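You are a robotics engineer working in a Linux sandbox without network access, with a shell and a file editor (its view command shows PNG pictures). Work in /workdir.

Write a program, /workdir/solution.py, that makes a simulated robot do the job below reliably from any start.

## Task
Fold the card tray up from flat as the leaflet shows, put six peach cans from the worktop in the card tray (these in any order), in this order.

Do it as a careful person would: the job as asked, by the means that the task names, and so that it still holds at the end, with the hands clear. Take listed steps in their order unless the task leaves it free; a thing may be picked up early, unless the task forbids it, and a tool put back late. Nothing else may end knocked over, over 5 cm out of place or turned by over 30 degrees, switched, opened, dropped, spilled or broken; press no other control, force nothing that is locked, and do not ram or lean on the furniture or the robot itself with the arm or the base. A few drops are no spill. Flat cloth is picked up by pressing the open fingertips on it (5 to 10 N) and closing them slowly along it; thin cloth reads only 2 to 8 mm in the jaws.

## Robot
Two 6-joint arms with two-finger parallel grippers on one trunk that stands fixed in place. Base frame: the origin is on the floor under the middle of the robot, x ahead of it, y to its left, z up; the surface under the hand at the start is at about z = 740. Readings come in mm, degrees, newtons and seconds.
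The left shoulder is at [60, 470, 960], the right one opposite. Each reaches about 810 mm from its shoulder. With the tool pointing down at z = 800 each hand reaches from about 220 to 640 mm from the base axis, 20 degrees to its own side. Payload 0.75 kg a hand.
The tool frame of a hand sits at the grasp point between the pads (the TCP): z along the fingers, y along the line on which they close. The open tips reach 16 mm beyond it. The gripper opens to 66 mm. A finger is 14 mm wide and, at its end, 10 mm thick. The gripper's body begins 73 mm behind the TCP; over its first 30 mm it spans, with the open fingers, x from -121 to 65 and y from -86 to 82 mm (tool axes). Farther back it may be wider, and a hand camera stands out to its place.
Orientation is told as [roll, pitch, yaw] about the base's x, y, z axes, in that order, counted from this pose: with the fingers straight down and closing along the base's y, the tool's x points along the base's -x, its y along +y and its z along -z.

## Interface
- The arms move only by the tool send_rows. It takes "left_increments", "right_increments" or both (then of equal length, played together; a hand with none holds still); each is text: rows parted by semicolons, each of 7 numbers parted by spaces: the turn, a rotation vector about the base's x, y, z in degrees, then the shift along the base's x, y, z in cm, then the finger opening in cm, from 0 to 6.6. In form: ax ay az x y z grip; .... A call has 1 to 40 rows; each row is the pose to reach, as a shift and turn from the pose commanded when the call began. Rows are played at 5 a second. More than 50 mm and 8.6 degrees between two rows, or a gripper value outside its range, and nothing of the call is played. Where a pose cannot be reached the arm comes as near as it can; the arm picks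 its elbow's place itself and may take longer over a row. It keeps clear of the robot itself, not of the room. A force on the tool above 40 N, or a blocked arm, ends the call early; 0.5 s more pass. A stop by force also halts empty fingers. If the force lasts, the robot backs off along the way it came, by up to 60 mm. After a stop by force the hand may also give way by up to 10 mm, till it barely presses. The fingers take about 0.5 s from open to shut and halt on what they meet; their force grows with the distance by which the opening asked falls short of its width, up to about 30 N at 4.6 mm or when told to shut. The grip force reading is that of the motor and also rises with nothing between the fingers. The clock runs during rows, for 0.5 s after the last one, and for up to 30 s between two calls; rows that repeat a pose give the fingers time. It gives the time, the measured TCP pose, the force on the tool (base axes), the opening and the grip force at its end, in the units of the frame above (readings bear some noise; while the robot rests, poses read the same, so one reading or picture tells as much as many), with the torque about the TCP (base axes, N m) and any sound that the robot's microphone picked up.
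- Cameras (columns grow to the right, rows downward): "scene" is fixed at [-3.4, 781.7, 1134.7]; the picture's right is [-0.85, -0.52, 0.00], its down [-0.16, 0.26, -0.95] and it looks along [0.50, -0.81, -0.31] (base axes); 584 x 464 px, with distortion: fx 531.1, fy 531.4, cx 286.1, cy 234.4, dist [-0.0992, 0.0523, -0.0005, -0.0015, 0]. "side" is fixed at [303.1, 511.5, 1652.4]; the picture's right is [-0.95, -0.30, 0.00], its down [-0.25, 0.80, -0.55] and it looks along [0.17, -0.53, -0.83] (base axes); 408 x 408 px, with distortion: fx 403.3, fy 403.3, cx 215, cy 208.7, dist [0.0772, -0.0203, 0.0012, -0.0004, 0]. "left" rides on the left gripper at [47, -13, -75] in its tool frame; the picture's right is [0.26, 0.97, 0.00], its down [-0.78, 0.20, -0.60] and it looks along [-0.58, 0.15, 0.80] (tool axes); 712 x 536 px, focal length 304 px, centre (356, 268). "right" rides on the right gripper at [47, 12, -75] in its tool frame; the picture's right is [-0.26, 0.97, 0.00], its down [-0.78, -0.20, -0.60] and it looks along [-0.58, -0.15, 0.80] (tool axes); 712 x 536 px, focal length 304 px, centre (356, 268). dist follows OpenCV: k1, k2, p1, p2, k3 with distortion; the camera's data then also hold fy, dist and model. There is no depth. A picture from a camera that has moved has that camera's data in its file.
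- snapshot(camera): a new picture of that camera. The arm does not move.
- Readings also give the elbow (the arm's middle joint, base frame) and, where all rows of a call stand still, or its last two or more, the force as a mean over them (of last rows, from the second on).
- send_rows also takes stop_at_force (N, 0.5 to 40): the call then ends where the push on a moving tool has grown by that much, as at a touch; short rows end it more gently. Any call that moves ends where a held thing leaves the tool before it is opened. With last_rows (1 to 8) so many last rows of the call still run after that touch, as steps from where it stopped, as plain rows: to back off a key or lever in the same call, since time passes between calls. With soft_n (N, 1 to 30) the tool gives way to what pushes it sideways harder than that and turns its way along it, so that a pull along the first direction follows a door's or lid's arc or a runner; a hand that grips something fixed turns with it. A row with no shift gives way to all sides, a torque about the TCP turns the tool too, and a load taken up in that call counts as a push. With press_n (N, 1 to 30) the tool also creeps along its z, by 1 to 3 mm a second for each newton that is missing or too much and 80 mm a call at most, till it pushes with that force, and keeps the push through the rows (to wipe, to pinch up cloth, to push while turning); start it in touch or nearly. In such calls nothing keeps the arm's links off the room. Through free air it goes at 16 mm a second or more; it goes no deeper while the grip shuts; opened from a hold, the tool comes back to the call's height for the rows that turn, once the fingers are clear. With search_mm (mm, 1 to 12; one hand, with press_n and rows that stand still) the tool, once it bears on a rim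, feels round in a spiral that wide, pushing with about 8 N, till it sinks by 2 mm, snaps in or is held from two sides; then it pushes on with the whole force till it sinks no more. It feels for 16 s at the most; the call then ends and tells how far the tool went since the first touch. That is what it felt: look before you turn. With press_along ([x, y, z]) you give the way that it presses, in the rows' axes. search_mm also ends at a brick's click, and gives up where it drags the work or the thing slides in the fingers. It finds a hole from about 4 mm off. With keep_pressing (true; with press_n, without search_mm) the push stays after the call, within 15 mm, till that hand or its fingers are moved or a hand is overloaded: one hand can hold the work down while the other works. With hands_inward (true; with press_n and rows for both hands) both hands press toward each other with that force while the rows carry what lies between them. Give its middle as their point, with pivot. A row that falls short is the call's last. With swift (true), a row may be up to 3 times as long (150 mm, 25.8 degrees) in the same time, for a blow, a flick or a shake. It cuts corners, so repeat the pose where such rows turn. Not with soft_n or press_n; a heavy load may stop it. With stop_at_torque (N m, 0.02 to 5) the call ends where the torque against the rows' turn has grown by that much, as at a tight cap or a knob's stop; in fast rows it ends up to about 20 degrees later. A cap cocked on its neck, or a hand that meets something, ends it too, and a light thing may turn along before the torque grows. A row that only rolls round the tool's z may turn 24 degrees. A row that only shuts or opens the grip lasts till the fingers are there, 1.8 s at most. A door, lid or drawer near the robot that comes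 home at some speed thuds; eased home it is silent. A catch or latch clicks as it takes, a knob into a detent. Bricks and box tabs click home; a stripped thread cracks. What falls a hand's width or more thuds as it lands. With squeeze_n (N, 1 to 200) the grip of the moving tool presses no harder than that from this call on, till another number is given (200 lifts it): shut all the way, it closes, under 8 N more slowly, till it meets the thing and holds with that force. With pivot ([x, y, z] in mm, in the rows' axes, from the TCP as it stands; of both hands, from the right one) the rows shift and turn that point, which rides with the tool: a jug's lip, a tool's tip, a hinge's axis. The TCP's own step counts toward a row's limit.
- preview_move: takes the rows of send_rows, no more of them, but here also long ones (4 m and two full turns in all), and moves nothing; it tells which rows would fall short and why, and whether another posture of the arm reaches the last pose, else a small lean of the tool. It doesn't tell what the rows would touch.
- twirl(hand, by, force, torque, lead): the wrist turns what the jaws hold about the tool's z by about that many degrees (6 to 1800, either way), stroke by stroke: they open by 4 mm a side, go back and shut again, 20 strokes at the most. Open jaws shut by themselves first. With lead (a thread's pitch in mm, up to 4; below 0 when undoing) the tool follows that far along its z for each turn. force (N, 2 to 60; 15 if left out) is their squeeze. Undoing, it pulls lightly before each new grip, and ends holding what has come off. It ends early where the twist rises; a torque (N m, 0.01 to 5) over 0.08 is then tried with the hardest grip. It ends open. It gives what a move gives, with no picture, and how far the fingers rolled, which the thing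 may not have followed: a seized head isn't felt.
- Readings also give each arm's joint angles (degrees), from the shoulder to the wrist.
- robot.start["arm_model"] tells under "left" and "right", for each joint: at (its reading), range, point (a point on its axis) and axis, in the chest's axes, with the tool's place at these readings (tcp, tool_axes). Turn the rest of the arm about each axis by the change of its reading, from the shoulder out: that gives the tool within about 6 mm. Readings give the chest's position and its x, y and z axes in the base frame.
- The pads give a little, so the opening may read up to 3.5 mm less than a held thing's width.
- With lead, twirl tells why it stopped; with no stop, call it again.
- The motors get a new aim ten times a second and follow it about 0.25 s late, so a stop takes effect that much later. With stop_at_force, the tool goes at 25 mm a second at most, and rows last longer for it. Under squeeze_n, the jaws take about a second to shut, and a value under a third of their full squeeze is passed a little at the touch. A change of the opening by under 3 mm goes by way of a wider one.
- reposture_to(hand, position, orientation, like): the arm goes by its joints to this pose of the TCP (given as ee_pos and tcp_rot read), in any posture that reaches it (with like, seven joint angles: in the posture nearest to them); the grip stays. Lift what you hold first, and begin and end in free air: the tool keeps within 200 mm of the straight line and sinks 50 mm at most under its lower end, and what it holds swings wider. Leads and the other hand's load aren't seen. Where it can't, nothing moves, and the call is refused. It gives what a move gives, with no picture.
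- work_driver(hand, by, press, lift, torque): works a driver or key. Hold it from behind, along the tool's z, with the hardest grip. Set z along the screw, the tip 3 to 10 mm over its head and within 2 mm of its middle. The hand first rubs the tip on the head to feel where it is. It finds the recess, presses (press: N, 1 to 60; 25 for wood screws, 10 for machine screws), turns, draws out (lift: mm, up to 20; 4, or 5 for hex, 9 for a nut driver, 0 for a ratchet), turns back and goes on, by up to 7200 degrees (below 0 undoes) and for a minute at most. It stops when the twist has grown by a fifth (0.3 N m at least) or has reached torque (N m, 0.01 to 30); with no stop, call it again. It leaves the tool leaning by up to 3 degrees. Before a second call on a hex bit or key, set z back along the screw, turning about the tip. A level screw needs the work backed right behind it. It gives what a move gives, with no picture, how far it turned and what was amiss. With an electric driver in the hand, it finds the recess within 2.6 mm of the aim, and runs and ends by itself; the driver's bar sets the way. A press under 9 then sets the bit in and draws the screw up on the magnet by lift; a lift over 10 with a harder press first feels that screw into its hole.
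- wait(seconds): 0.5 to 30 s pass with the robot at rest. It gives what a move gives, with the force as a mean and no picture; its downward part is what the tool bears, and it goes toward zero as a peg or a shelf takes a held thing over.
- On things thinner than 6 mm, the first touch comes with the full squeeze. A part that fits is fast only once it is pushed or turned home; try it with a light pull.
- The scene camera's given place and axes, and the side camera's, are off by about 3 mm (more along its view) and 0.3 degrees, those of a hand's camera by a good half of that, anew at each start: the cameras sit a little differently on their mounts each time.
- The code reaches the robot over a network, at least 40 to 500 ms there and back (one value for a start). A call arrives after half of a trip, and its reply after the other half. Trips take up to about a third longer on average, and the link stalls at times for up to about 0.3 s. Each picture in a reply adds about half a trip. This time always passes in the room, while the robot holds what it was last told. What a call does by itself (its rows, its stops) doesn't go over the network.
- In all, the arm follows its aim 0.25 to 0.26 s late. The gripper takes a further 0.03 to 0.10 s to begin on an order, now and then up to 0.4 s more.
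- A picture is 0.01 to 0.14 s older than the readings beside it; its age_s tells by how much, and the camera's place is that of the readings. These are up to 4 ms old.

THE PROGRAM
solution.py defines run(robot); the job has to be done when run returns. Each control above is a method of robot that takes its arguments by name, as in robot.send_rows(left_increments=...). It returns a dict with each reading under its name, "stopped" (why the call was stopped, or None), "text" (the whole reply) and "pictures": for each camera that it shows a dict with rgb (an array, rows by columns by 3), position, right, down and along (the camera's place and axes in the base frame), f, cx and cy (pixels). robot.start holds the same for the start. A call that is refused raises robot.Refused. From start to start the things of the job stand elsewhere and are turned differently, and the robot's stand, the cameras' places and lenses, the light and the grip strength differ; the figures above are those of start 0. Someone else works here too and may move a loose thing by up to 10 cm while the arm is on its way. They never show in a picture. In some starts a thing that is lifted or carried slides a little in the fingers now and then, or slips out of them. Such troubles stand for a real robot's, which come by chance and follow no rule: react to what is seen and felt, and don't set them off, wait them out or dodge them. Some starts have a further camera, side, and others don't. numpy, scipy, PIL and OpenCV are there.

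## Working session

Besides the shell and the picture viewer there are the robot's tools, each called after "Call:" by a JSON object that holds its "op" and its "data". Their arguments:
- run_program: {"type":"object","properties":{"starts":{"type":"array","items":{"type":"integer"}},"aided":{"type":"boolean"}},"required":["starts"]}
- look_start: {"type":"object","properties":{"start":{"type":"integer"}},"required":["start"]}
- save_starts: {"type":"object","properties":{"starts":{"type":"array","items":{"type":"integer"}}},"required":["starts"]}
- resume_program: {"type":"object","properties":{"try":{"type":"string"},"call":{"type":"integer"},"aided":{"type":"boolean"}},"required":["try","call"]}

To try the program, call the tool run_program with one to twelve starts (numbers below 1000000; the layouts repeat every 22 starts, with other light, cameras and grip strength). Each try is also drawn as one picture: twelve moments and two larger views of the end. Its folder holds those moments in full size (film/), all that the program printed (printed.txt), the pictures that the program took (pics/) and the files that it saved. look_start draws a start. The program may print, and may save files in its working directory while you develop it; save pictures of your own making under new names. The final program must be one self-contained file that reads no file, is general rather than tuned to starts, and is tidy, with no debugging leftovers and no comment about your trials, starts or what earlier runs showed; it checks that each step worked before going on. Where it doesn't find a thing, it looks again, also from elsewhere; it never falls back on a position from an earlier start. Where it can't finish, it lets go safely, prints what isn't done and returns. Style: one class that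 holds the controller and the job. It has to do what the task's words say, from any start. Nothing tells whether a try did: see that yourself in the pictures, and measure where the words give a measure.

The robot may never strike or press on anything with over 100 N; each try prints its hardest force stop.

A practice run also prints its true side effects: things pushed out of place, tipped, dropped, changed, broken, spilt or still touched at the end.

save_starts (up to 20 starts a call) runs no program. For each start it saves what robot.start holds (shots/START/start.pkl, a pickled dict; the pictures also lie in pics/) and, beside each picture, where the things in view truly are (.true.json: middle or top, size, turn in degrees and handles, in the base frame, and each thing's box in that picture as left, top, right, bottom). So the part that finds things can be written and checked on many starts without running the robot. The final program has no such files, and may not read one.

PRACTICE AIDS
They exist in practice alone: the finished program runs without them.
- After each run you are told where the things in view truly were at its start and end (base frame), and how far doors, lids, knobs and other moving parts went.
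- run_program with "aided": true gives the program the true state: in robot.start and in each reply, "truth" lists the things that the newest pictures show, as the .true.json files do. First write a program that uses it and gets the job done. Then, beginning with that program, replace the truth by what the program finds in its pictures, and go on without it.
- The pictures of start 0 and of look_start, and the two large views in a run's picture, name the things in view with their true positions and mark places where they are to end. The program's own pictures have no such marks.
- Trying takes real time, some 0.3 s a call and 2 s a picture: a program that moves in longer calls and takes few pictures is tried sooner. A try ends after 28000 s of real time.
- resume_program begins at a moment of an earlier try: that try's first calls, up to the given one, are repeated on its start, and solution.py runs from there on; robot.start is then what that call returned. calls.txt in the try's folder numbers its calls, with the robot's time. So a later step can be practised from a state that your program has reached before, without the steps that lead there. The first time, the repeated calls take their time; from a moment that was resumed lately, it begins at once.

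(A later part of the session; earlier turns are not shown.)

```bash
        for steps in ((24, 24, 16, 16, 8, 8, 4, 2), (4, 2, 1)):
            x = settle(x, steps)
            for name, i in FOLD.items() if creases else ():
                if name[0] == "wall":
                    x = best(x, [i], range(0, 111, 5))
                elif name[0] == "ear":
                    x = best(x, [i], range(-45, 91, 15))
                elif name[0] == "outer":
                    x = best(x, [i, i + 1, i + 2], [(a, *b) for a in range(0, 91, 15) for b in END_SHAPES])
                    for j in (i, i + 1, i + 2):
                        x = best(x, [j], np.maximum(x[j] + np.array([-10, -5, 5, 10]), 0))
        x = settle(x, (2, 1))
        if self.outline_score(views, x) > self.outline_score(views, self.x) + 5:
            off = np.abs(x - self.x)
            if np.any(off[PLACE] > [7, 7, 3]):
                self.believe(PLACE, x[PLACE], [12, 12, 3])
            self.believe(folds[off[folds] > 9], x[folds[off[folds] > 9]], 7)

    def locate(self, *hands, anywhere=False):
        """Look at the card with the scene camera and these hands; returns the pictures if they show it."""
        pics = [self.picture(name) for name in ("scene", *hands)]
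        self.fit_outline(pics, anywhere, creases=self.tries["crack_wall"] and not self.tries["pack_can"])
        return pics if sum(map(self.fit_card, pics[::-1])) > 30 else []

    def can_map(self, pics, grid=GRID):
        """For each cell, how well the pictures show a silver lid and how well an orange body under it."""
        r = np.linalg.norm(square_grid(33, grid[1, 0, 0] - grid[0, 0, 0]), axis=2)
        outside, inside = (np.clip(1 - np.abs(r - radius) / 3.5, 0, 1) for radius in (27.5, 20.5))
        colour = sum(self.from_above(pic, pic["colour"] - 0.5, CAN_HEIGHT, grid) for pic in pics)
        orange = sum(self.from_above(pic, CAN_EVIDENCE[pic["kind"]], z, grid) for pic in pics for z in (25, 55))
        return mean_over(colour, outside) - mean_over(colour, inside), mean_over(orange, r < 20) / 2

    def find_cans(self, pics):
        """The feet of the upright cans in the pictures, the surest first. In the tray only the lids show."""
        lid, body = self.can_map(pics)
        score, found = np.where(self.in_tray(GRID), lid / 2, np.minimum(lid, 2 * body)), []
        while len(found) < len(SLOTS) and score.max() > 0.5:
            place = GRID[np.unravel_index(score.argmax(), score.shape)]
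            found.append(np.append(place, self.x[TRAY + 2] + CARD * self.in_tray(place)))
            score[np.linalg.norm(GRID - place, axis=2) < 46] = 0
        return found

    def find_lid(self, hand, foot):
        """Look closely at a can that should stand under a hand; returns its foot."""
        offsets = square_grid(60, 1.0)
        lid, _ = self.can_map([self.picture(hand)], foot[:2] + offsets)
        lid[np.linalg.norm(offsets, axis=2) > 22] = 0
        if lid.max() < 0.4:
            raise Interrupted("the can has moved")
        return foot + [*offsets[np.unravel_index(lid.argmax(), lid.shape)], 0]

    def find_fallen(self, pics, grid=GRID):
        """The middle of a can that lies on its side and the heading of its lid, or None.

        From above it is a pink patch with a dark red band near its foot.
        """
        wood, orange, pink, red = (sum(self.from_above(pic, pic["kind"] == kind, CAN_RADIUS, grid) for pic in pics)
                                   for kind in (WOOD, ORANGE, PINK, RED))
        offsets, found = square_grid(60, grid[1, 0, 0] - grid[0, 0, 0]), []
        for heading in range(0, 360, 5):
            along, across = np.moveaxis(offsets @ turn("z", heading)[:2, :2], 2, 0)
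            within = lambda low, high, width: (along > low) & (along < high) & (np.abs(across) < width)
            label, band = within(-25, 41, 27), within(-35, -25, 27)
            score = mean_over(pink + orange / 2 - wood - red, label)
            score -= mean_over(pink + orange, within(-50, 50, 36) & ~within(-35, 41, 27))
            score += mean_over(red, band) - mean_over(red, within(-48, -38, 20))
            found.append((score.max(), heading, np.unravel_index(score.argmax(), score.shape)))
        score, heading, cell = max(found)
        self.note(f'fallen {score:.2f} {heading} {grid[cell]}')
        return (np.append(grid[cell], self.x[TRAY + 2] + CAN_RADIUS), heading) if score > 0.4 else None

    def find_bare_spots(self, pics):
        """Points of the worktop with nothing on or near them."""
        wood = np.max([self.from_above(pic, pic["kind"] == WOOD) for pic in pics], 0)
        bare = mean_over(wood, np.linalg.norm(square_grid(50, CELL), axis=2) < 50) > 0.98
        return [np.append(point, self.x[TRAY + 2]) for point in GRID[::10, ::10][bare[::10, ::10]]]

    def find_table_edge(self, pics):
        wood = np.max([self.from_above(pic, pic["kind"] == WOOD) for pic in pics], 0)
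        wood = wood[:, np.abs(GRID[0, :, 1]) < 400].mean(1)
        return GRID[(wood > 0.4 * wood.max()).argmax(), 0, 0]
E
cat > src/d_fold.py <<'E'

    # ------------------------------------------------------------------ handling the card

    def spot(self, tip, axes, grip, finger=(0, 0, 0), push=(0, 0, 0), gap=None):
        """The row that brings a fingertip to tip, all in the tray's frame; the height is that of its lowest corner.

        finger points to the finger that is meant, else it is the middle; gap is the opening that card between the
        fingers will leave.
        """
        offset = np.sign(np.round(axes[:, 1] @ finger, 6)) * (grip if gap is None else gap) / 2
        corner = TIP_HALF_WIDTH * abs(axes[2, 0]) + TIP_THICKNESS * abs(axes[2, 1])
        p = np.asarray(tip, float) + [0, 0, corner] - axes @ (TIP + [0, offset, 0])
        return Row(self.on_tray(*p), self.tray_axes() @ axes, grip, self.tray_axes() @ push)

    def nudged(self, row, offset):
        return row._replace(p=row.p + self.tray_axes() @ offset)

    def pressing(self, place, axes, grip, force, finger=(0, 0, 0)):
        """Stops that set fingertips down on the card and press."""
        return [self.spot((*place, CARD + up), axes, grip, finger, (0, 0, -push))
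                for up, push in ((4, 0), (-0.5, 4), (-0.5, force))]

    def approach(self, goals):
        """Bring hands over their work, and look from there whether the card is still in its place."""
        before = self.x[PLACE].copy()
        self.go(goals)
        if not self.locate(*goals) or np.any(np.abs(self.x[PLACE] - before) > [12, 12, 5]):
            raise Interrupted("the tray has moved")

    def end_pinch(self, *hands):
        """Ease the push before opening, for a finger that is dragged over the card under load jams."""
        eased = {h: self.aim[h]._replace(push=np.array([0, 0, -3.0])) for h in hands}
        self.follow({h: [row] * 3 + [row._replace(grip=66), raised(row, 30)._replace(grip=66)]
                     for h, row in eased.items()}, squeeze_n=200)

    # ------------------------------------------------------------------ making room

    def best_place(self, s=0):
        """Where the card should lie: on the table, in easy reach, and with the cans clear of it and of the hands.

        s names the end that is to be worked on. Returns the place, its worth, and the worth of the present one.
        Points of the table are complex numbers here.
        """
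        places = np.array([self.x[PLACE], *product(range(378, 460, 6), range(-120, 121, 5), range(-15, 16, 5))])
        middles, spins = places[:, 0] + 1j * places[:, 1], np.exp(1j * np.radians(places[:, 2]))
        cans = (np.array([can[0] + 1j * can[1] for can in self.cans]) - middles[:, None]) / spins[:, None]

        def room(points, radius):
            return np.abs(cans[..., None] - points).min((1, 2), initial=999) - radius - CAN_RADIUS

        def room_for_end(end):
            return np.minimum(room([end * 271j], 23), room([-42 + end * 205j], 32))

        rim = place_edges(place_panels(self.x))[0][EDGE_FACE > 0][::4]
        worth = np.minimum(room((rim - self.on_tray(0, 0, 0)) @ self.tray_axes() @ [1, 1j, 0], 0), 14)
        if s:
            worth = np.minimum(worth, room_for_end(s))
        elif min(self.angle("ear", k, end) for k, end in product((1, -1), (1, -1))) < 60:
            worth = np.minimum(worth, room([x + y for x in (115, -115) for y in (170j, -170j)], 35))
            worth += 0.15 * np.clip(np.maximum(room_for_end(1), room_for_end(-1)) - 14, -40, 0)
        stretch = np.max([np.abs(middles + spins * (108 + 160j * SIDE[h]) - shoulder(h) @ [1, 1j, 0]) for h in SIDE], 0)
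        worth -= 0.5 * np.maximum(stretch - (565 if self.angle("wall", 1) < 70 else 585), 0)
        worth -= np.maximum(self.table_edge + 82 - places[:, 0], 0) + 0.3 * np.maximum(396 - places[:, 0], 0)
        worth -= (places[:, 2] / 5) ** 2 + 0.02 * np.abs(middles - middles[0])
        return places[worth.argmax()], worth.max(), worth[0]

    def way_to(self, row, goal):
        """The stops of a hand that goes along with the tray to another place."""
        stops = []
        for x, y, yaw in np.linspace(self.x[PLACE], goal, 9)[1:]:
            spin = turn("z", yaw - self.x[TRAY + 5])
            p = [x, y, self.x[TRAY + 2]] + spin @ (row.p - self.on_tray(0, 0, 0))
            stops.append(row._replace(p=p, axes=spin @ row.axes))
        return stops

    def drag_pressed(self, places, goal):
        """Press on the base at these places, one for each hand named, and move the card; it lags the fingers."""
        def touching(hand, height, force=0):
            axes = turn("z", -SIDE[hand] * 50 - self.x[TRAY + 5]) @ turn("y", -25) @ TOOL_DOWN
            return self.spot((*places[hand], height), axes, 0, push=(0, 0, -force))

        self.approach({h: touching(h, 70)._replace(grip=40) if h in places else self.overview(h, 170) for h in SIDE})
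        self.follow({h: [touching(h, CARD + 4), touching(h, CARD - 0.5, 4), touching(h, CARD - 0.5, 9)]
                     for h in places}, 10)
        ways = {h: self.way_to(touching(h, CARD - 0.5, 9), goal + 0.25 * (goal - self.x[PLACE])) for h in places}
        self.follow({h: [row._replace(push=row.push + 2 * unit(way[-1].p - way[0].p)) for row in way]
                     for h, way in ways.items()}, 6)
        self.note_state('dragged')
        self.follow({h: [way[-1]._replace(push=way[-1].push * t) for t in np.linspace(1, 0, 5)] + [raised(way[-1], 70)]
                     for h, way in ways.items()}, 10)
        self.believe(PLACE, goal, [8, 8, 5])

    def drag_flat(self, goal):
        """Slide the flat blank with one hand, then turn it with both at the corners from which the arms pull."""
        if np.linalg.norm(goal[:2] - self.x[TRAY:TRAY + 2]) > 10:
            s = 1 if goal[1] + self.x[TRAY + 1] > 0 else -1
            self.drag_pressed({HAND[s]: (-30, s * 30)}, np.append(goal[:2], self.x[TRAY + 5]))
        spin = goal[2] - self.x[TRAY + 5]
        if abs(spin) > 4:
            corners = {h: (s * np.sign(spin) * 66, s * 100) for h, s in SIDE.items()}
            self.drag_pressed(corners, self.x[PLACE] + [0, 0, spin])

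    def drag_by_wall(self, goal, k):
        """Take a standing wall between the fingers and move the tray to a place."""
        hand = HAND[1 if goal[1] + self.x[TRAY + 1] > 0 else -1]

        def astride(height, grip):
            return self.spot((k * WALL_X, SIDE[hand] * 40, height), stance(hand, 30, 0, 90), grip)

        self.approach({hand: astride(85, 40)})
        self.follow({hand: [astride(26, 40)]}, 10, hold=1)
        self.follow({hand: [astride(26, 0)]}, hold=6, squeeze_n=12)
        way = self.way_to(astride(27, 0), goal)
        self.follow({hand: way}, hold=1)
        self.note_state('dragged')
        opened = way[-1]._replace(grip=40)
        self.follow({hand: [opened] * 4 + [raised(opened, 60)]}, 12, squeeze_n=200)
        self.believe(PLACE, goal, [6, 6, 3])

    # ------------------------------------------------------------------ folding

    def crack_wall(self, k):
        """Pinch a long wall between its edge and the base with both hands, and bend it up till it keeps some set."""
        inward, start = (-k, 0, 0), max(self.angle("wall", k), 0)
        place = {h: (k * 67.5, s * 92) for h, s in SIDE.items()}
        level = {h: stance(h, 20, k * 2.2, 90) for h in SIDE}

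        def pinch(angle):
            return {h: [self.spot((*place[h], CARD - 0.5), stance(h, 20, -k * angle, 90), 50, inward, (0, 0, -13),
                                  60 - angle / 12)] for h in SIDE}

        self.approach({h: self.spot((*place[h], 35), level[h], 66, inward) for h in SIDE})
        self.follow({h: self.pressing(place[h], level[h], 66, 13, inward) for h in SIDE}, 5)
        self.follow(pinch(-2.2), hold=9, squeeze_n=9)
        self.note_state('shut')
        rest = start
        for angle in (13, 20):
            self.follow(pinch(angle), swing=2)
            self.note_state('pinch')
            if max(map(self.opening, SIDE)) < 52:
                break
            self.call("wait", seconds=10)
            rest = 0.75 * (start + 1.2 * angle + 2) - 9
        self.end_pinch(*SIDE)
        self.expect({("wall", k): (rest, 5)})

    def raise_wall(self, k, hand):
        """Push a long wall far over, so that it springs back to upright; the other hand holds the base down."""
        s, other, outward = SIDE[hand], HAND[-SIDE[hand]], (k, 0, 0)
        axes, holding = stance(hand, 33, k * 8, 90), stance(other, 35, 0, 90)
        y = s * (55 if k > 0 else 18)
        place = (-k * 18, y - s * 38)
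        self.approach({hand: self.spot((k * 138, y, 70), axes, 66, outward),
                       other: self.spot((*place, 70), holding, 66)})
        start = self.angle("wall", k)
        far = 148 + (min(86 - start, 6) if start > 70 else 0)

        def on_arc(angle, load=1.0):
            cos, sin = np.cos(np.radians(angle)), np.sin(np.radians(angle))
            radial, normal = np.array([k * cos, 0, sin]), np.array([-k * sin, 0, cos])
            edge = [k * WALL_X, y, CARD / 2] - CARD / 2 * normal + (WALL_EDGE - WALL_X) * radial
            tip = edge - 11 * (radial if angle > 90 else np.array([0, 0, 1]))
            bending = np.interp(angle - start, [0, 15], [0, np.interp(angle, [30, 90, 130, 150], [5.5, 7, 8, 10])])
            force = bending * normal - np.interp(angle, [30, 80], [5, 0]) * radial
            force[1] -= s * np.interp(angle, [0, 90], [1, 2])
            return self.spot(tip, axes, np.interp(angle, [40, 90], [66, 40]), outward, load * force)

        beside = self.nudged(on_arc(start, 0), [k * 9, 0, 0])
        self.follow({other: self.pressing(place, holding, 34, 14), hand: [raised(beside, 25), beside]})
        braced = self.aim[other]._replace(push=self.tray_axes() @ [min(4 * k, 0), 0, -14])
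        self.follow({other: [braced], hand: [on_arc(start)]}, hold=3)
        self.note_state('braced')
        for low, high in pairwise([start, *(a for a in (50, 90, 130) if a > start + 5), far]):
            self.follow({hand: [on_arc(a) for a in np.linspace(low, high, 6)]})
            self.note_state(f'{high:.0f}')
        self.call("wait", seconds=30)
        self.note_state('held')
        back = [on_arc(a, load) for a, load in ((140, 0.7), (120, 0.4), (100, 0.1), (78, 0))]
        self.follow({hand: back + [self.spot((k * 105, y, 62), axes, 50, outward)]}, 12)
        self.expect({("wall", k): (88, 6), ("ear", k, 1): (-22, 12), ("ear", k, -1): (-22, 12)})

    def turn_ears(self, s):
        """Turn in the ears of one end, far enough to spring back to square; the other hand holds the base down."""
        hand, other = HAND[s], HAND[-s]
        holding, place = stance(other, 30, 0, 90), (0, -s * 35)

        def on_arc(k, angle, load=1.0):
            cos, sin = np.cos(np.radians(angle)), np.sin(np.radians(angle))
            wall = turn("y", -k * self.angle("wall", k))
            along, normal = wall @ [0, s * cos, sin], wall @ [0, -s * sin, cos]
            tip = [k * WALL_X, s * EAR_Y, CARD / 2] + wall @ [k * 28, 0, 0] + 45 * along - 12 * normal
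            force = np.interp(angle, [0, 20, 150], [0, 1.2, 2]) * normal
            return self.spot(tip, stance(hand, np.interp(angle, [70, 130], [7, 15])), 0, push=load * force)

        self.approach({hand: self.spot((0, s * 150, 110), stance(hand, 15), 66),
                       other: self.spot((*place, 75), holding, 50)})
        self.follow({other: self.pressing(place, holding, 50, 12)}, 12)
        for k in (k for k in (1, -1) if self.angle("ear", k, s) < 60):
            start = self.angle("ear", k, s)
            self.go({hand: on_arc(k, start - 18)})
            self.follow({hand: [on_arc(k, a) for a in np.linspace(start, 145, 14)]}, 12)
            self.note_state('ear')
            self.call("wait", seconds=5)
            self.follow({hand: [on_arc(k, a, 0) for a in np.linspace(135, 70, 5)]}, 15)
            self.expect({("ear", k, s): (85, 8), ("wall", k): (self.angle("wall", k) - 1, 3)}, 2, 1)

    def crack_end(self, s):
        """Pinch an end flap between its edge and its outer wall, and bend it up till it keeps some set.

        A light squeeze breaks the top crease before the inner one, which the roll needs.
        """
        hand, inward, place = HAND[s], (0, -s, 0), (0, s * 161)

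        def pinch(angle):
            return self.spot((*place, CARD - 0.5), stance(hand, -angle), 48, inward, (0, 0, -11), 61 - angle / 12)

        self.approach({hand: self.spot((*place, 40), stance(hand, 2.4), 66, inward)})
        self.follow({hand: self.pressing(place, stance(hand, 2.4), 66, 11, inward)}, 5)
        self.follow({hand: [pinch(-2.4)]}, hold=12, squeeze_n=6.5)
        self.note_state('shut')
        for angle in (18, 26):
            self.follow({hand: [pinch(angle)]}, swing=2)
            self.note_state('pinch')
            if self.opening(hand) < 50:
                break
        else:
            self.call("wait", seconds=10)
            self.follow({hand: [pinch(15)]})
            self.cracked.add(s)
            self.believe([FOLD["top", s]], 7, 3)
        self.end_pinch(hand)
        self.expect()

    def hold_for_end(self, s, row):
        """Bring a hand to its work at an end, and hold the base down with the other."""
        other, place = HAND[-s], (0, -s * 40)
        holding = stance(other, 20, 0, 30)
        self.approach({HAND[s]: row, other: self.spot((*place, 75), holding, 30)})
        self.follow({other: self.pressing(place, holding, 0, 12)}, 10)

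    def raise_end(self, s):
        """Lift an end flap by its edge and push it upright; it springs back halfway."""
        hand, outward = HAND[s], (0, s, 0)
        self.hold_for_end(s, self.spot((0, s * 230, 60), stance(hand, 6), 66, outward))
        start, top, inner = self.end_angles(s)

        def on_arc(angle, load=1.0):
            bent = np.interp(angle - start, [0, 13], [0, 9])
            edge, along, into = on_flap(s, angle, top + bent, inner + 0.7 * bent, INNER_EDGE - INNER_Y)
            force = np.interp(angle - start, [0, 13, 90], [0, 1.8, 2.6]) * into
            force -= np.interp(angle, [15, 60], [4, 0]) * along
            axes, grip = stance(hand, np.interp(angle, [10, 60], [6, 28])), np.interp(angle, [30, 70], [66, 40])
            return self.spot((0, edge[1], max(edge[2] - 12, 0.5)), axes, grip, outward, load * force)

        self.follow({hand: [self.nudged(on_arc(start, 0), [0, s * 6, 1.5])]})
        self.cracked.discard(s)
        for low, high in pairwise([start, *np.linspace(start, 90, 4)]):
            self.follow({hand: [on_arc(a) for a in np.linspace(low, high, 6)]})
            self.note_state(f'{high:.0f}')
        self.call("wait", seconds=15)
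        back = [on_arc(a, load) for a, load in ((80, 0.6), (60, 0.2), (40, 0))]
        self.follow({hand: back + [raised(back[-1], 40)]}, 12)
        self.expect_end(s, (51, 12, 1), (6, 5, 2))

    def roll_end(self, s):
        """Roll an end's inner wall over the ears and down, till it lies between the fingers with the outer one."""
        hand, other = HAND[s], HAND[-s]

        def rolling(upright, roll, force, off=0.0):
            bent = min(roll - np.interp(force, [0, 4], [0, 12]) - self.angle("inner", s), 92)
            tip, _, into = on_flap(s, upright, bent, roll - bent, 38)
            tip = tip - off * into + [0, s * np.interp(upright + roll, [150, 190], [TIP_THICKNESS + 2, 0]), 0]
            axes = stance(hand, np.interp(upright + roll, [90, 150, 200, 250], [28, 15, 8, 2]))
            span = END_Y + CARD / 2 - s * tip[1] + np.interp(roll, [80, 100, 125], [14, 8, 0])
            grip = np.interp(upright + roll, [120, 160], [0, 1]) * np.clip(span / axes[1, 1], 0, 66)
            return self.spot(tip, axes, grip, (0, -s, 0), force * into * (roll < 140))

        def shoving(upright):
            cos, sin = np.cos(np.radians(upright)), np.sin(np.radians(upright))
            return self.spot((0, s * (END_Y + 53 * cos + 2), 53 * sin - 16), stance(hand, 25), 44, (0, s, 0))

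        self.hold_for_end(s, self.spot((0, s * 190, 125), stance(hand, 20), 66))
        outer, top, inner = self.end_angles(s)
        if top + inner < 70:
            self.go({hand: rolling(outer, top + inner, 0, 14)}, 135)
            self.follow({hand: [rolling(outer + (90 - outer) * t, top + inner + 25 * t, 4 * t)
                                for t in np.linspace(0, 1, 5)]})
            first_rolls = [roll for roll in (50, 65, 80, 90, 100) if roll > top + inner + 28]
        else:
            self.go({hand: self.nudged(shoving(outer), [0, s * 50, 0])}, 110)
            self.follow({hand: [shoving(a) for a in np.linspace(outer, 90, 5)]})
            first_rolls = []
        self.note_state('up')
        for rolls in filter(None, (first_rolls, (115, 130), (145, 160, 170, 180))):
            self.follow({hand: [rolling(90, roll, 5) for roll in rolls]})
            self.note_state(rolls[-1])
        self.expect_end(s, (90, 90, 60), (5, 5, 20))
        self.go({other: self.overview(other)}, 110)
        self.lock_end(s)

    def lock_end(self, s):
        """Squeeze a rolled end between the fingers and push it down till its two tabs click."""
        hand = HAND[s]

        def astride(height, grip, gap, force=0):
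            return self.spot((0, s * 113, height), stance(hand), grip, (0, s, 0), (0, 0, -force), gap)

        self.clicks = 0
        self.follow({hand: [astride(20, 38, 38), astride(11, 38, 38, 2)]}, 4, hold=3)
        self.note_state('astride')
        self.follow({hand: [astride(11, 0, 14, 2)]}, 4, hold=3)
        self.note_state('squeezed')
        self.follow({hand: [self.aim[hand]]}, hold=4, squeeze_n=13)
        for height, force in ((8, 8), (5, 14), (3, 21)):
            if self.clicks < 2:
                self.follow({hand: [astride(height, 0, 10, force)]}, 4, hold=3)
                self.note_state(force)
        self.follow({hand: [astride(6, 0, 10)]}, 4, hold=2)
        self.follow({hand: [astride(6, 40, 10)] * 4 + [astride(75, 40, 10)]}, 12, squeeze_n=200)
        self.note_state('off')
        self.expect_end(s, (90, 85, 95), (2, 5, 5))
        if self.clicks >= 2:
            self.locked.add(s)
        if self.locate(hand) and self.angle("outer", s) > 80:
            self.seat_end(s)

    def seat_end(self, s):
        """Press on the top of a rolled end: this squares it, and drives home tabs that have not yet clicked."""
        hand = HAND[s]

        def on_top(height, force=0):
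            return self.spot((0, s * 107, height), stance(hand, twist=90), 40, push=(0, 0, -force))

        self.go({hand: on_top(70)}, 90)
        self.follow({hand: [on_top(56, 5), on_top(56, 14)]}, 4, hold=3)
        self.note_state('seated')
        if self.clicks >= 2:
            self.locked.add(s)
        self.follow({hand: [on_top(90)]})
        self.expect_end(s, (90, 90, 90), (2, 3, 3))
E
cat > src/e_pack.py <<'E'

    # ------------------------------------------------------------------ packing the cans

    def has_can(self, hand):
        return self.taken is not None and self.aim[hand].grip < 20 and self.opening(hand) > 40

    def hand_for(self, point):
        return HAND[1 if point[1] > self.x[TRAY + 1] else -1]

    def free_slots(self, cans):
        return [slot for slot in SLOTS if all(np.linalg.norm((self.on_tray(*slot, 0) - c)[:2]) > 50 for c in cans)]

    def ease(self, hand, row, others, height=CARRY_HEIGHT):
        """How well a hand can come down from a height to a row beside other cans and, outside it, the tray."""
        if not self.in_tray(row.p):
            corner = np.array([WALL_X, END_Y]) - CAN_RADIUS
            rim = product(np.linspace(-corner[0], corner[0], 5), np.linspace(-corner[1], corner[1], 7))
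            others = others + [self.on_tray(x, y, 56 - CAN_HEIGHT) for x, y in rim]
        comfort = min(self.comfort(hand, raised(row, up)) for up in (0, height))
        return min(gap_to_cans(row, others), 1.5 * comfort, 12 + 0.1 * comfort)

    def plan_packing(self, can):
        """The easiest way to take a can to a free slot: worth, hand, slot, headings to pick and to put, and lean."""
        others, hand = [c for c in self.cans if c is not can], self.hand_for(can)
        free, s = self.free_slots(others), SIDE[hand]
        if not free:
            return None
        slot = min(free, key=lambda slot: (slot[1] != 0, -s * slot[1], -slot[0]))

        def best(foot, lean, heading, changes):
            return max((self.ease(hand, round_can(foot, heading + d, lean), others) - 0.02 * abs(d), heading + d)
                       for d in changes)

        plans = []
        for lean in (0, 10, 20, 30, 40, 50):
            pick = best(can, lean, bearing(hand, can), range(-80, 81, 10))
            put = best(self.on_tray(*slot, CARD), lean, self.x[TRAY + 5] - s * 48, s * np.array([0, -8, 8, 96, -84]))
            plans.append((min(pick[0], put[0]) - 0.03 * lean, hand, slot, pick[1], put[1], lean))
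        return max(plans)

    def pick_up(self, hand, row):
        """Close the fingers round a can and lift it."""
        self.follow({hand: [raised(row, 50), row]}, 10, hold=1)
        self.taken = row._replace(grip=0)
        self.follow({hand: [self.taken]}, hold=3, squeeze_n=200)
        self.note_state('grip')
        if not self.has_can(hand):
            raise Interrupted("the fingers missed the can")
        self.carry(hand, self.taken)
        self.note_state('up')

    def carry(self, hand, row):
        """Take a held can to above a row."""
        self.follow({hand: [raised(row, CARRY_HEIGHT)._replace(push=CAN_WEIGHT)]}, 18, 6)
        if not self.has_can(hand):
            raise Interrupted("the can slipped")

    def set_down(self, hand, row):
        """Lower a held can by stages till it stands, and let go; one that stands too early is kept."""
        self.carry(hand, row)
        for up in (72, 36, 18, 9, 0):
            self.follow({hand: [raised(row, up)._replace(push=CAN_WEIGHT * (up > 0))]}, 12, hold=2)
            if self.tool(hand)[0][2] > self.aim[hand].p[2] + 8:
                break
        self.note_state(f'down {up}')
        if up > 20:
            self.carry(hand, row)
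            raise Interrupted("something is in the can's way")
        opened = row._replace(p=np.append(row.p[:2], self.tool(hand)[0][2]), grip=63)
        self.follow({hand: [opened] * 4 + [raised(opened, 70)]}, 12)

    def pack_can(self, can):
        """Put a can in a free slot of the tray, the middle ones first."""
        _, hand, slot, pick, put, lean = self.plan_packing(can)
        self.note(f'plan {hand} {can} {slot} {_:.0f} {pick:.0f} {put:.0f} {lean}')
        other = HAND[-SIDE[hand]]
        self.go({hand: raised(round_can(can, pick, lean), 70), other: self.overview(other, 170)}, 165)
        self.pick_up(hand, round_can(self.find_lid(hand, can), pick, lean))
        yaw = self.x[TRAY + 5]
        self.carry(hand, round_can(self.on_tray(*slot, CARD - 1), put, lean, 0))
        if not self.locate(other):
            raise Interrupted("the tray has moved")
        self.note_state('over')
        self.set_down(hand, round_can(self.on_tray(*slot, CARD - 1), put + self.x[TRAY + 5] - yaw, lean, 0))
        self.expect(shift=1, spin=0.5)

    def stand_up(self, middle):
        """Pick up a can that lies on its side, turn it upright in the air and set it on a bare spot."""
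        hand = self.hand_for(middle)
        other = HAND[-SIDE[hand]]
        above = raised(round_can(middle, bearing(hand, middle), 20), 70)
        self.go({hand: above, other: self.overview(other, 170)}, 165)
        found = self.find_fallen([self.picture(hand)], middle[:2] + square_grid(100, 1.5))
        if found is None:
            raise Interrupted("the can has rolled on")
        middle, heading = found
        axis = turn("z", heading)[:, 0]
        spots = [spot for spot in self.bare_spots if 380 < spot[0] < 600 and 100 < SIDE[hand] * spot[1] < 400]

        def easiest(rows):
            return max(((self.ease(hand, row, self.cans, 170), row) for row in rows), key=lambda plan: plan[0],
                       default=(-99, None))

        plans = []
        for lean in (50, 62, 74):
            pick = easiest(round_can(middle - CAN_HEIGHT / 2 * axis, heading + d, lean - 90, 66, axis)
                           for d in (0, -12, 12))
            put = easiest(round_can(spot, bearing(hand, spot) + d, lean) for spot in spots for d in (-40, 40))
            plans.append((min(pick[0], put[0]), pick[1], put[1]))
        worth, pick, put = max(plans, key=lambda plan: plan[0])
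        self.note(f'stand {[round(p[0]) for p in plans]} {put and put.p}')
        if worth < -8:
            raise Interrupted("no hand can get at the fallen can")
        self.go({hand: raised(pick, 90)}, 165)
        self.pick_up(hand, pick)
        self.go({hand: raised(put, 150)._replace(grip=0)}, 210)
        self.set_down(hand, put._replace(grip=0))

    def put_back(self):
        """Return a can that a hand still holds to where it was taken from."""
        for hand in filter(self.has_can, SIDE):
            self.go({hand: raised(self.taken, CARRY_HEIGHT)}, 190)
            self.set_down(hand, self.taken)
E
cat > src/f_job.py <<'E'

    # ------------------------------------------------------------------ the job

    def viewing(self, hand, x, y, z, lean=0.0, tilt=0.0, twist=0.0):
        """A row for looking: the TCP that far ahead, to the hand's side of the tray, and over the table."""
        p = np.array([x, np.clip(self.x[TRAY + 1], -90, 90) + SIDE[hand] * y, self.x[TRAY + 2] + z])
        return Row(p, stance(hand, lean, tilt, twist), 66, NO_PUSH)

    def overview(self, hand, aside=100):
        """The row from which the fingers hide nothing of the tray."""
        return self.viewing(hand, np.clip(self.x[TRAY], 340, 450) - 40, aside, 300, 30, 0, -10)

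    def look_from(self, *view):
        self.go({h: self.viewing(h, *view) for h in SIDE}, 130)
        return [self.picture(hand) for hand in SIDE]

    def look_for_card(self):
        """Find the card where it should be; failing that anywhere, and from other places. Returns the pictures."""
        for aside, anywhere in ((100, False), (100, True), (220, True), (330, True)):
            self.go({h: self.overview(h, aside) for h in SIDE}, 130)
            if pics := self.locate(*SIDE, anywhere=anywhere):
                return pics
        raise Unfinished("the card is nowhere to be seen")

    def look_for_cans(self, pics):
        """Find all cans; if some are missing, look from more places, and then for one that has fallen over."""
        self.fallen = None
        for views in ([(280, 330, 340, 0, 10), (290, 330, 340, 0, -20)],
                      [(400, 240, 320, 0, 0, 20), (450, 380, 320, 0, -10, -20)]):
            pics = pics + [pic for view in views for pic in self.look_from(*view)]
            self.cans = self.find_cans(pics)
            if len(self.cans) == len(SLOTS):
                return
        self.fallen, self.bare_spots = self.find_fallen(pics[1:]), self.find_bare_spots(pics)

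    def set_out(self):
        """Find the blank and the table's edge, and learn from the blank how arms and cameras are off."""
        for hand, s in SIDE.items():
            self.fit_fingers(self.prepare(hand, self.robot.start["pictures"][hand]))
            self.take_up(hand, [290, 260 * s, 1020], [0, 0, 0])
        pics = self.locate(anywhere=True) or self.look_for_card()
        x = np.clip(self.x[TRAY], 380, 450)
        for view in ((x - 70, 130, 240, 10), (x - 70, 130, 140, 6, 0, 20), (x - 20, 150, 110, 27, 0, 90),
                     (x - 60, 130, 100, 17, -6, -10)):
            for pic in self.look_from(*view):
                self.fit_card(pic)
        self.table_edge = self.find_table_edge(pics)

    def survey(self):
        """Look at the whole tray from above, and for the cans if they are due or one has moved."""
        pics = self.look_for_card()
        self.locked = {s for s in self.locked if self.angle("outer", s) > 75}
        moved = any(all(np.linalg.norm(can - old) > 15 for old in self.cans) for can in self.find_cans(pics))
        if len(self.locked) == 2 or moved or not self.cans:
            self.look_for_cans(pics)

    def due_fold(self):
        """The folding step that is due, with its arguments, and the end that needs room for it.

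        That end is 0 where the whole card needs room, and None where the card is best not moved.
        """
        for k in (1, -1):
            ears_in = max(self.angle("ear", k, s) for s in (1, -1)) > 60
            if self.angle("wall", k) < 12:
                return (self.crack_wall, k), 0
            if self.angle("wall", k) < (60 if ears_in else 83):
                return (self.raise_wall, k, HAND[k if self.x[TRAY + 1] > 0 else -k]), 0
        ends = [s for s in (1, -1) if s not in self.locked]
        for s in ends:
            if min(self.angle("ear", k, s) for k in (1, -1)) < 60:
                return (self.turn_ears, s), 0
        s = max(ends, key=lambda s: (self.angle("outer", s) > 15, s in self.cracked, self.best_place(s)[2]))
        if self.angle("outer", s) > 35:
            return (self.roll_end, s), None
        return (self.raise_end if s in self.cracked or sum(self.end_angles(s)) > 15 else self.crack_end, s), s

    def folding_step(self):
        """The fold that is due, or first a move of the card that makes room for it."""
        step, end = self.due_fold()
        place, worth, now = self.best_place(end or 0)
        self.note(f'place {place} {worth:.0f} {now:.0f} edge {self.table_edge}')
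        if end is None or now > 3 or worth < now + 6 or self.drags >= 3:
            self.drags = 0
            return step
        self.drags += 1
        standing = [k for k in (-1, 1) if self.angle("wall", k) > 70]
        return (self.drag_by_wall, place, standing[0]) if standing else (self.drag_flat, place)

    def packing_step(self):
        """The can to handle next, or None when all six stand in the tray."""
        packed = [can for can in self.cans if self.in_tray(can)]
        waiting = [can for can in self.cans if not self.in_tray(can)]
        if len(packed) == len(SLOTS):
            return None
        if self.fallen and (self.tries["stand_up"] < 3 or not waiting):
            return self.stand_up, self.fallen[0]
        if not waiting:
            raise Interrupted(f"only {len(self.cans)} cans were found")
        if len(packed) + len(self.free_slots(packed)) < len(SLOTS):
            waiting = [max(packed, key=lambda can: min(np.linalg.norm(self.on_tray(*p, CARD) - can) for p in SLOTS))]
        plans = [(min(plan[0], 5), sum(self.hand_for(c) == plan[1] for c in waiting), -can[0], i)
                 for i, can in enumerate(waiting) if (plan := self.plan_packing(can))]
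        if not plans:
            raise Unfinished("the cans in the tray leave no room for the next")
        return self.pack_can, waiting[max(plans)[-1]]

    def work(self):
        """Look, do the step that is due, and so on till the job is done."""
        while True:
            try:
                if self.table_edge is None:
                    self.set_out()
                self.put_back()
                self.survey()
                step = self.folding_step() if len(self.locked) < 2 else self.packing_step()
                if step is None:
                    return
                self.note(f'== {step[0].__name__} {step[1:]}')
                self.count_try(step[0].__name__, "it does not take")
                step[0](*step[1:])
            except Interrupted as why:
                self.note(f'INTERRUPTED {why}')
                self.count_try("recover", why)
                self.recover()
                self.expect(shift=6, spin=3)

    def count_try(self, name, trouble):
        self.tries[name] += 1
        if self.tries[name] > MOST_TRIES:
            raise Unfinished(f"{name} was tried {MOST_TRIES} times: {trouble}")

    def give_up(self, why):
        """Let go safely, take the hands clear and tell what is not done."""
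        self.recover()
        with suppress(Interrupted):
            self.put_back()
        if not any(map(self.has_can, SIDE)):
            with suppress(Interrupted):
                self.go({h: self.overview(h, 220) for h in SIDE}, 165)
        missing = len(SLOTS) - sum(bool(self.in_tray(can)) for can in self.cans)
        tray = "folded" if len(self.locked) == 2 else "not fully folded"
        print(f"Not done ({why}): the tray is {tray}, and {missing} of the cans are not in it.")


def run(robot):
    job = TrayJob(robot)
    try:
        job.work()
    except Unfinished as why:
        job.give_up(why)
    else:
        print("Done: the tray is folded and locked, and the six cans stand in it.")
E
cat > mk.sh <<'E'
#!/bin/bash
# ./mk.sh exp/x.py -> dev build;  ./mk.sh final -> the tidy program
cd /workdir; cat src/?_*.py > tools/all.py; cat tools/all.py tools/dev.py > tools/alldev.py
if [ "$1" = final ]; then grep -vE '^ *self\.note(_state)?\(' tools/all.py > solution.py; else cat tools/alldev.py "$1" > solution.py; fi
E
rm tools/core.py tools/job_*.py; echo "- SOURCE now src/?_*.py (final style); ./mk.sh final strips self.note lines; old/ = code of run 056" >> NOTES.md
./mk.sh final; python -c "import solution"; awk 'length>120' solution.py; wc -l solution.py; cat tools/dry.py
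```

```text
1437 solution.py
import sys,os; sys.path.insert(0,'/workdir/tools')
from lay import *
np.set_printoptions(precision=0,suppress=True,linewidth=200)
class R: pass
class Dry(TrayJob):
    def next_step(s):
        r=TrayJob.next_step(s)
        return None if os.environ.get('FLAT') and r and 'drag' not in r[0].__name__ else r
    def note(s,t):
        if t.startswith('=='): s.step=t.split()[1]; s.drags+=0; s.dr+=[t.split('[')[1].split(']')[0]] if 'drag' in t else []
        if t.startswith('plan'): s.plans.append(t.split()[-4]+'/'+t.split()[-1])
    def note_state(s,t): pass
    def call(s,*a,**k): pass
    def locate(s,*a,**k): return [1]
    def tool(s,h): return s.aim[h][:2]
    def look_for_cans(s,p): pass
    def find_cans(s,p): return []
    def find_lid(s,h,can): s.cans=[c for c in s.cans if c is not can]; s.held=h; return can
    def read_joints(s,h,pose=None): return s.driven[h] if hasattr(s,'driven') else TrayJob.read_joints(s,h)
    def recover(s): raise Unfinished('stop in '+s.step)
    def survey(s): s.step='survey'; TrayJob.survey(s)
    def play(s,paths,**o):
        g=s.least_gap(paths); c=min(gap_to_cans(r,s.cans) for rows in paths.values() for r in rows); m=min(s.comfort(h,r) for h,rows in paths.items() for r in rows)
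        s.rec[s.step]=np.minimum(s.rec.get(s.step,999),[g,c,m])
        for h,rows in paths.items():
            s.commands_for(h,rows); s.reading[h+'_grip_width']=60
        s.clicks=2
        if s.step=='pack_can' and s.held and rows[-1].grip==63: r=s.aim[s.held]; s.cans.append(np.append((r.p+9*r.axes[:,2])[:2],740)); s.held=None
for n in map(int,sys.argv[1:]) if sys.argv[1:] else range(22):
    r=R(); r.start=pickle.load(open(f'/workdir/shots/{n}/start.pkl','rb')); tr,cans=truth(n)
    j=Dry(r); j.x[PLACE]=tr; j.cans=[np.append(c,740.) for c in cans]; j.table_edge=j.find_table_edge(j.prepare('scene',r.start['pictures']['scene'])); j.rec={}; j.dr=[]; j.plans=[]; j.held=None
    for h,s in SIDE.items(): j.aim[h]=Row(np.array([290,260*s,1020.]),TOOL_DOWN,66,np.zeros(3)); j.driven[h]=inverse(h,*j.aim[h][:2])
    try:
        j.step='out'; x=np.clip(j.x[TRAY],380,450)-70
        for v in ((x,130,240,10),(x, 130, 140, 6, 0, 20), (x + 50, 150, 110, 27, 0, 90), (x + 10, 130, 100, 17, -6, -10),(280, 330, 340, 0, 10), (290, 330, 340, 0, -20),(400, 240, 320, 0, 0, 20), (450, 380, 320, 0, -10, -20)): j.go({h:j.viewing(h,*v) for h in SIDE},130)
        j.work(); e=''
    except Unfinished as u: e=f'FAIL {j.step} {u}'
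    print(n,tr,j.table_edge,*j.dr,{k:v.round().astype(int).tolist() for k,v in j.rec.items() if (v<[3,5,6]).any()},*j.plans,e)
```

```bash
cd /workdir; ls; cat mk.sh; wc -l src/* tools/dev.py
```

```text
exp
mk.sh
old
pics
runs
shots
solution.py
src
start0
tools
v
#!/bin/bash
# ./mk.sh exp/x.py -> dev build;  ./mk.sh final -> the tidy program
cd /workdir; cat src/?_*.py > tools/all.py; cat tools/all.py tools/dev.py > tools/alldev.py
if [ "$1" = final ]; then grep -vE '^ *self\.note(_state)?\(' tools/all.py > solution.py; else cat tools/alldev.py "$1" > solution.py; fi
  390 src/a_head.py
  164 src/b_move.py
  296 src/c_see.py
  340 src/d_fold.py
  123 src/e_pack.py
  152 src/f_job.py
   83 tools/dev.py
 1548 total
```

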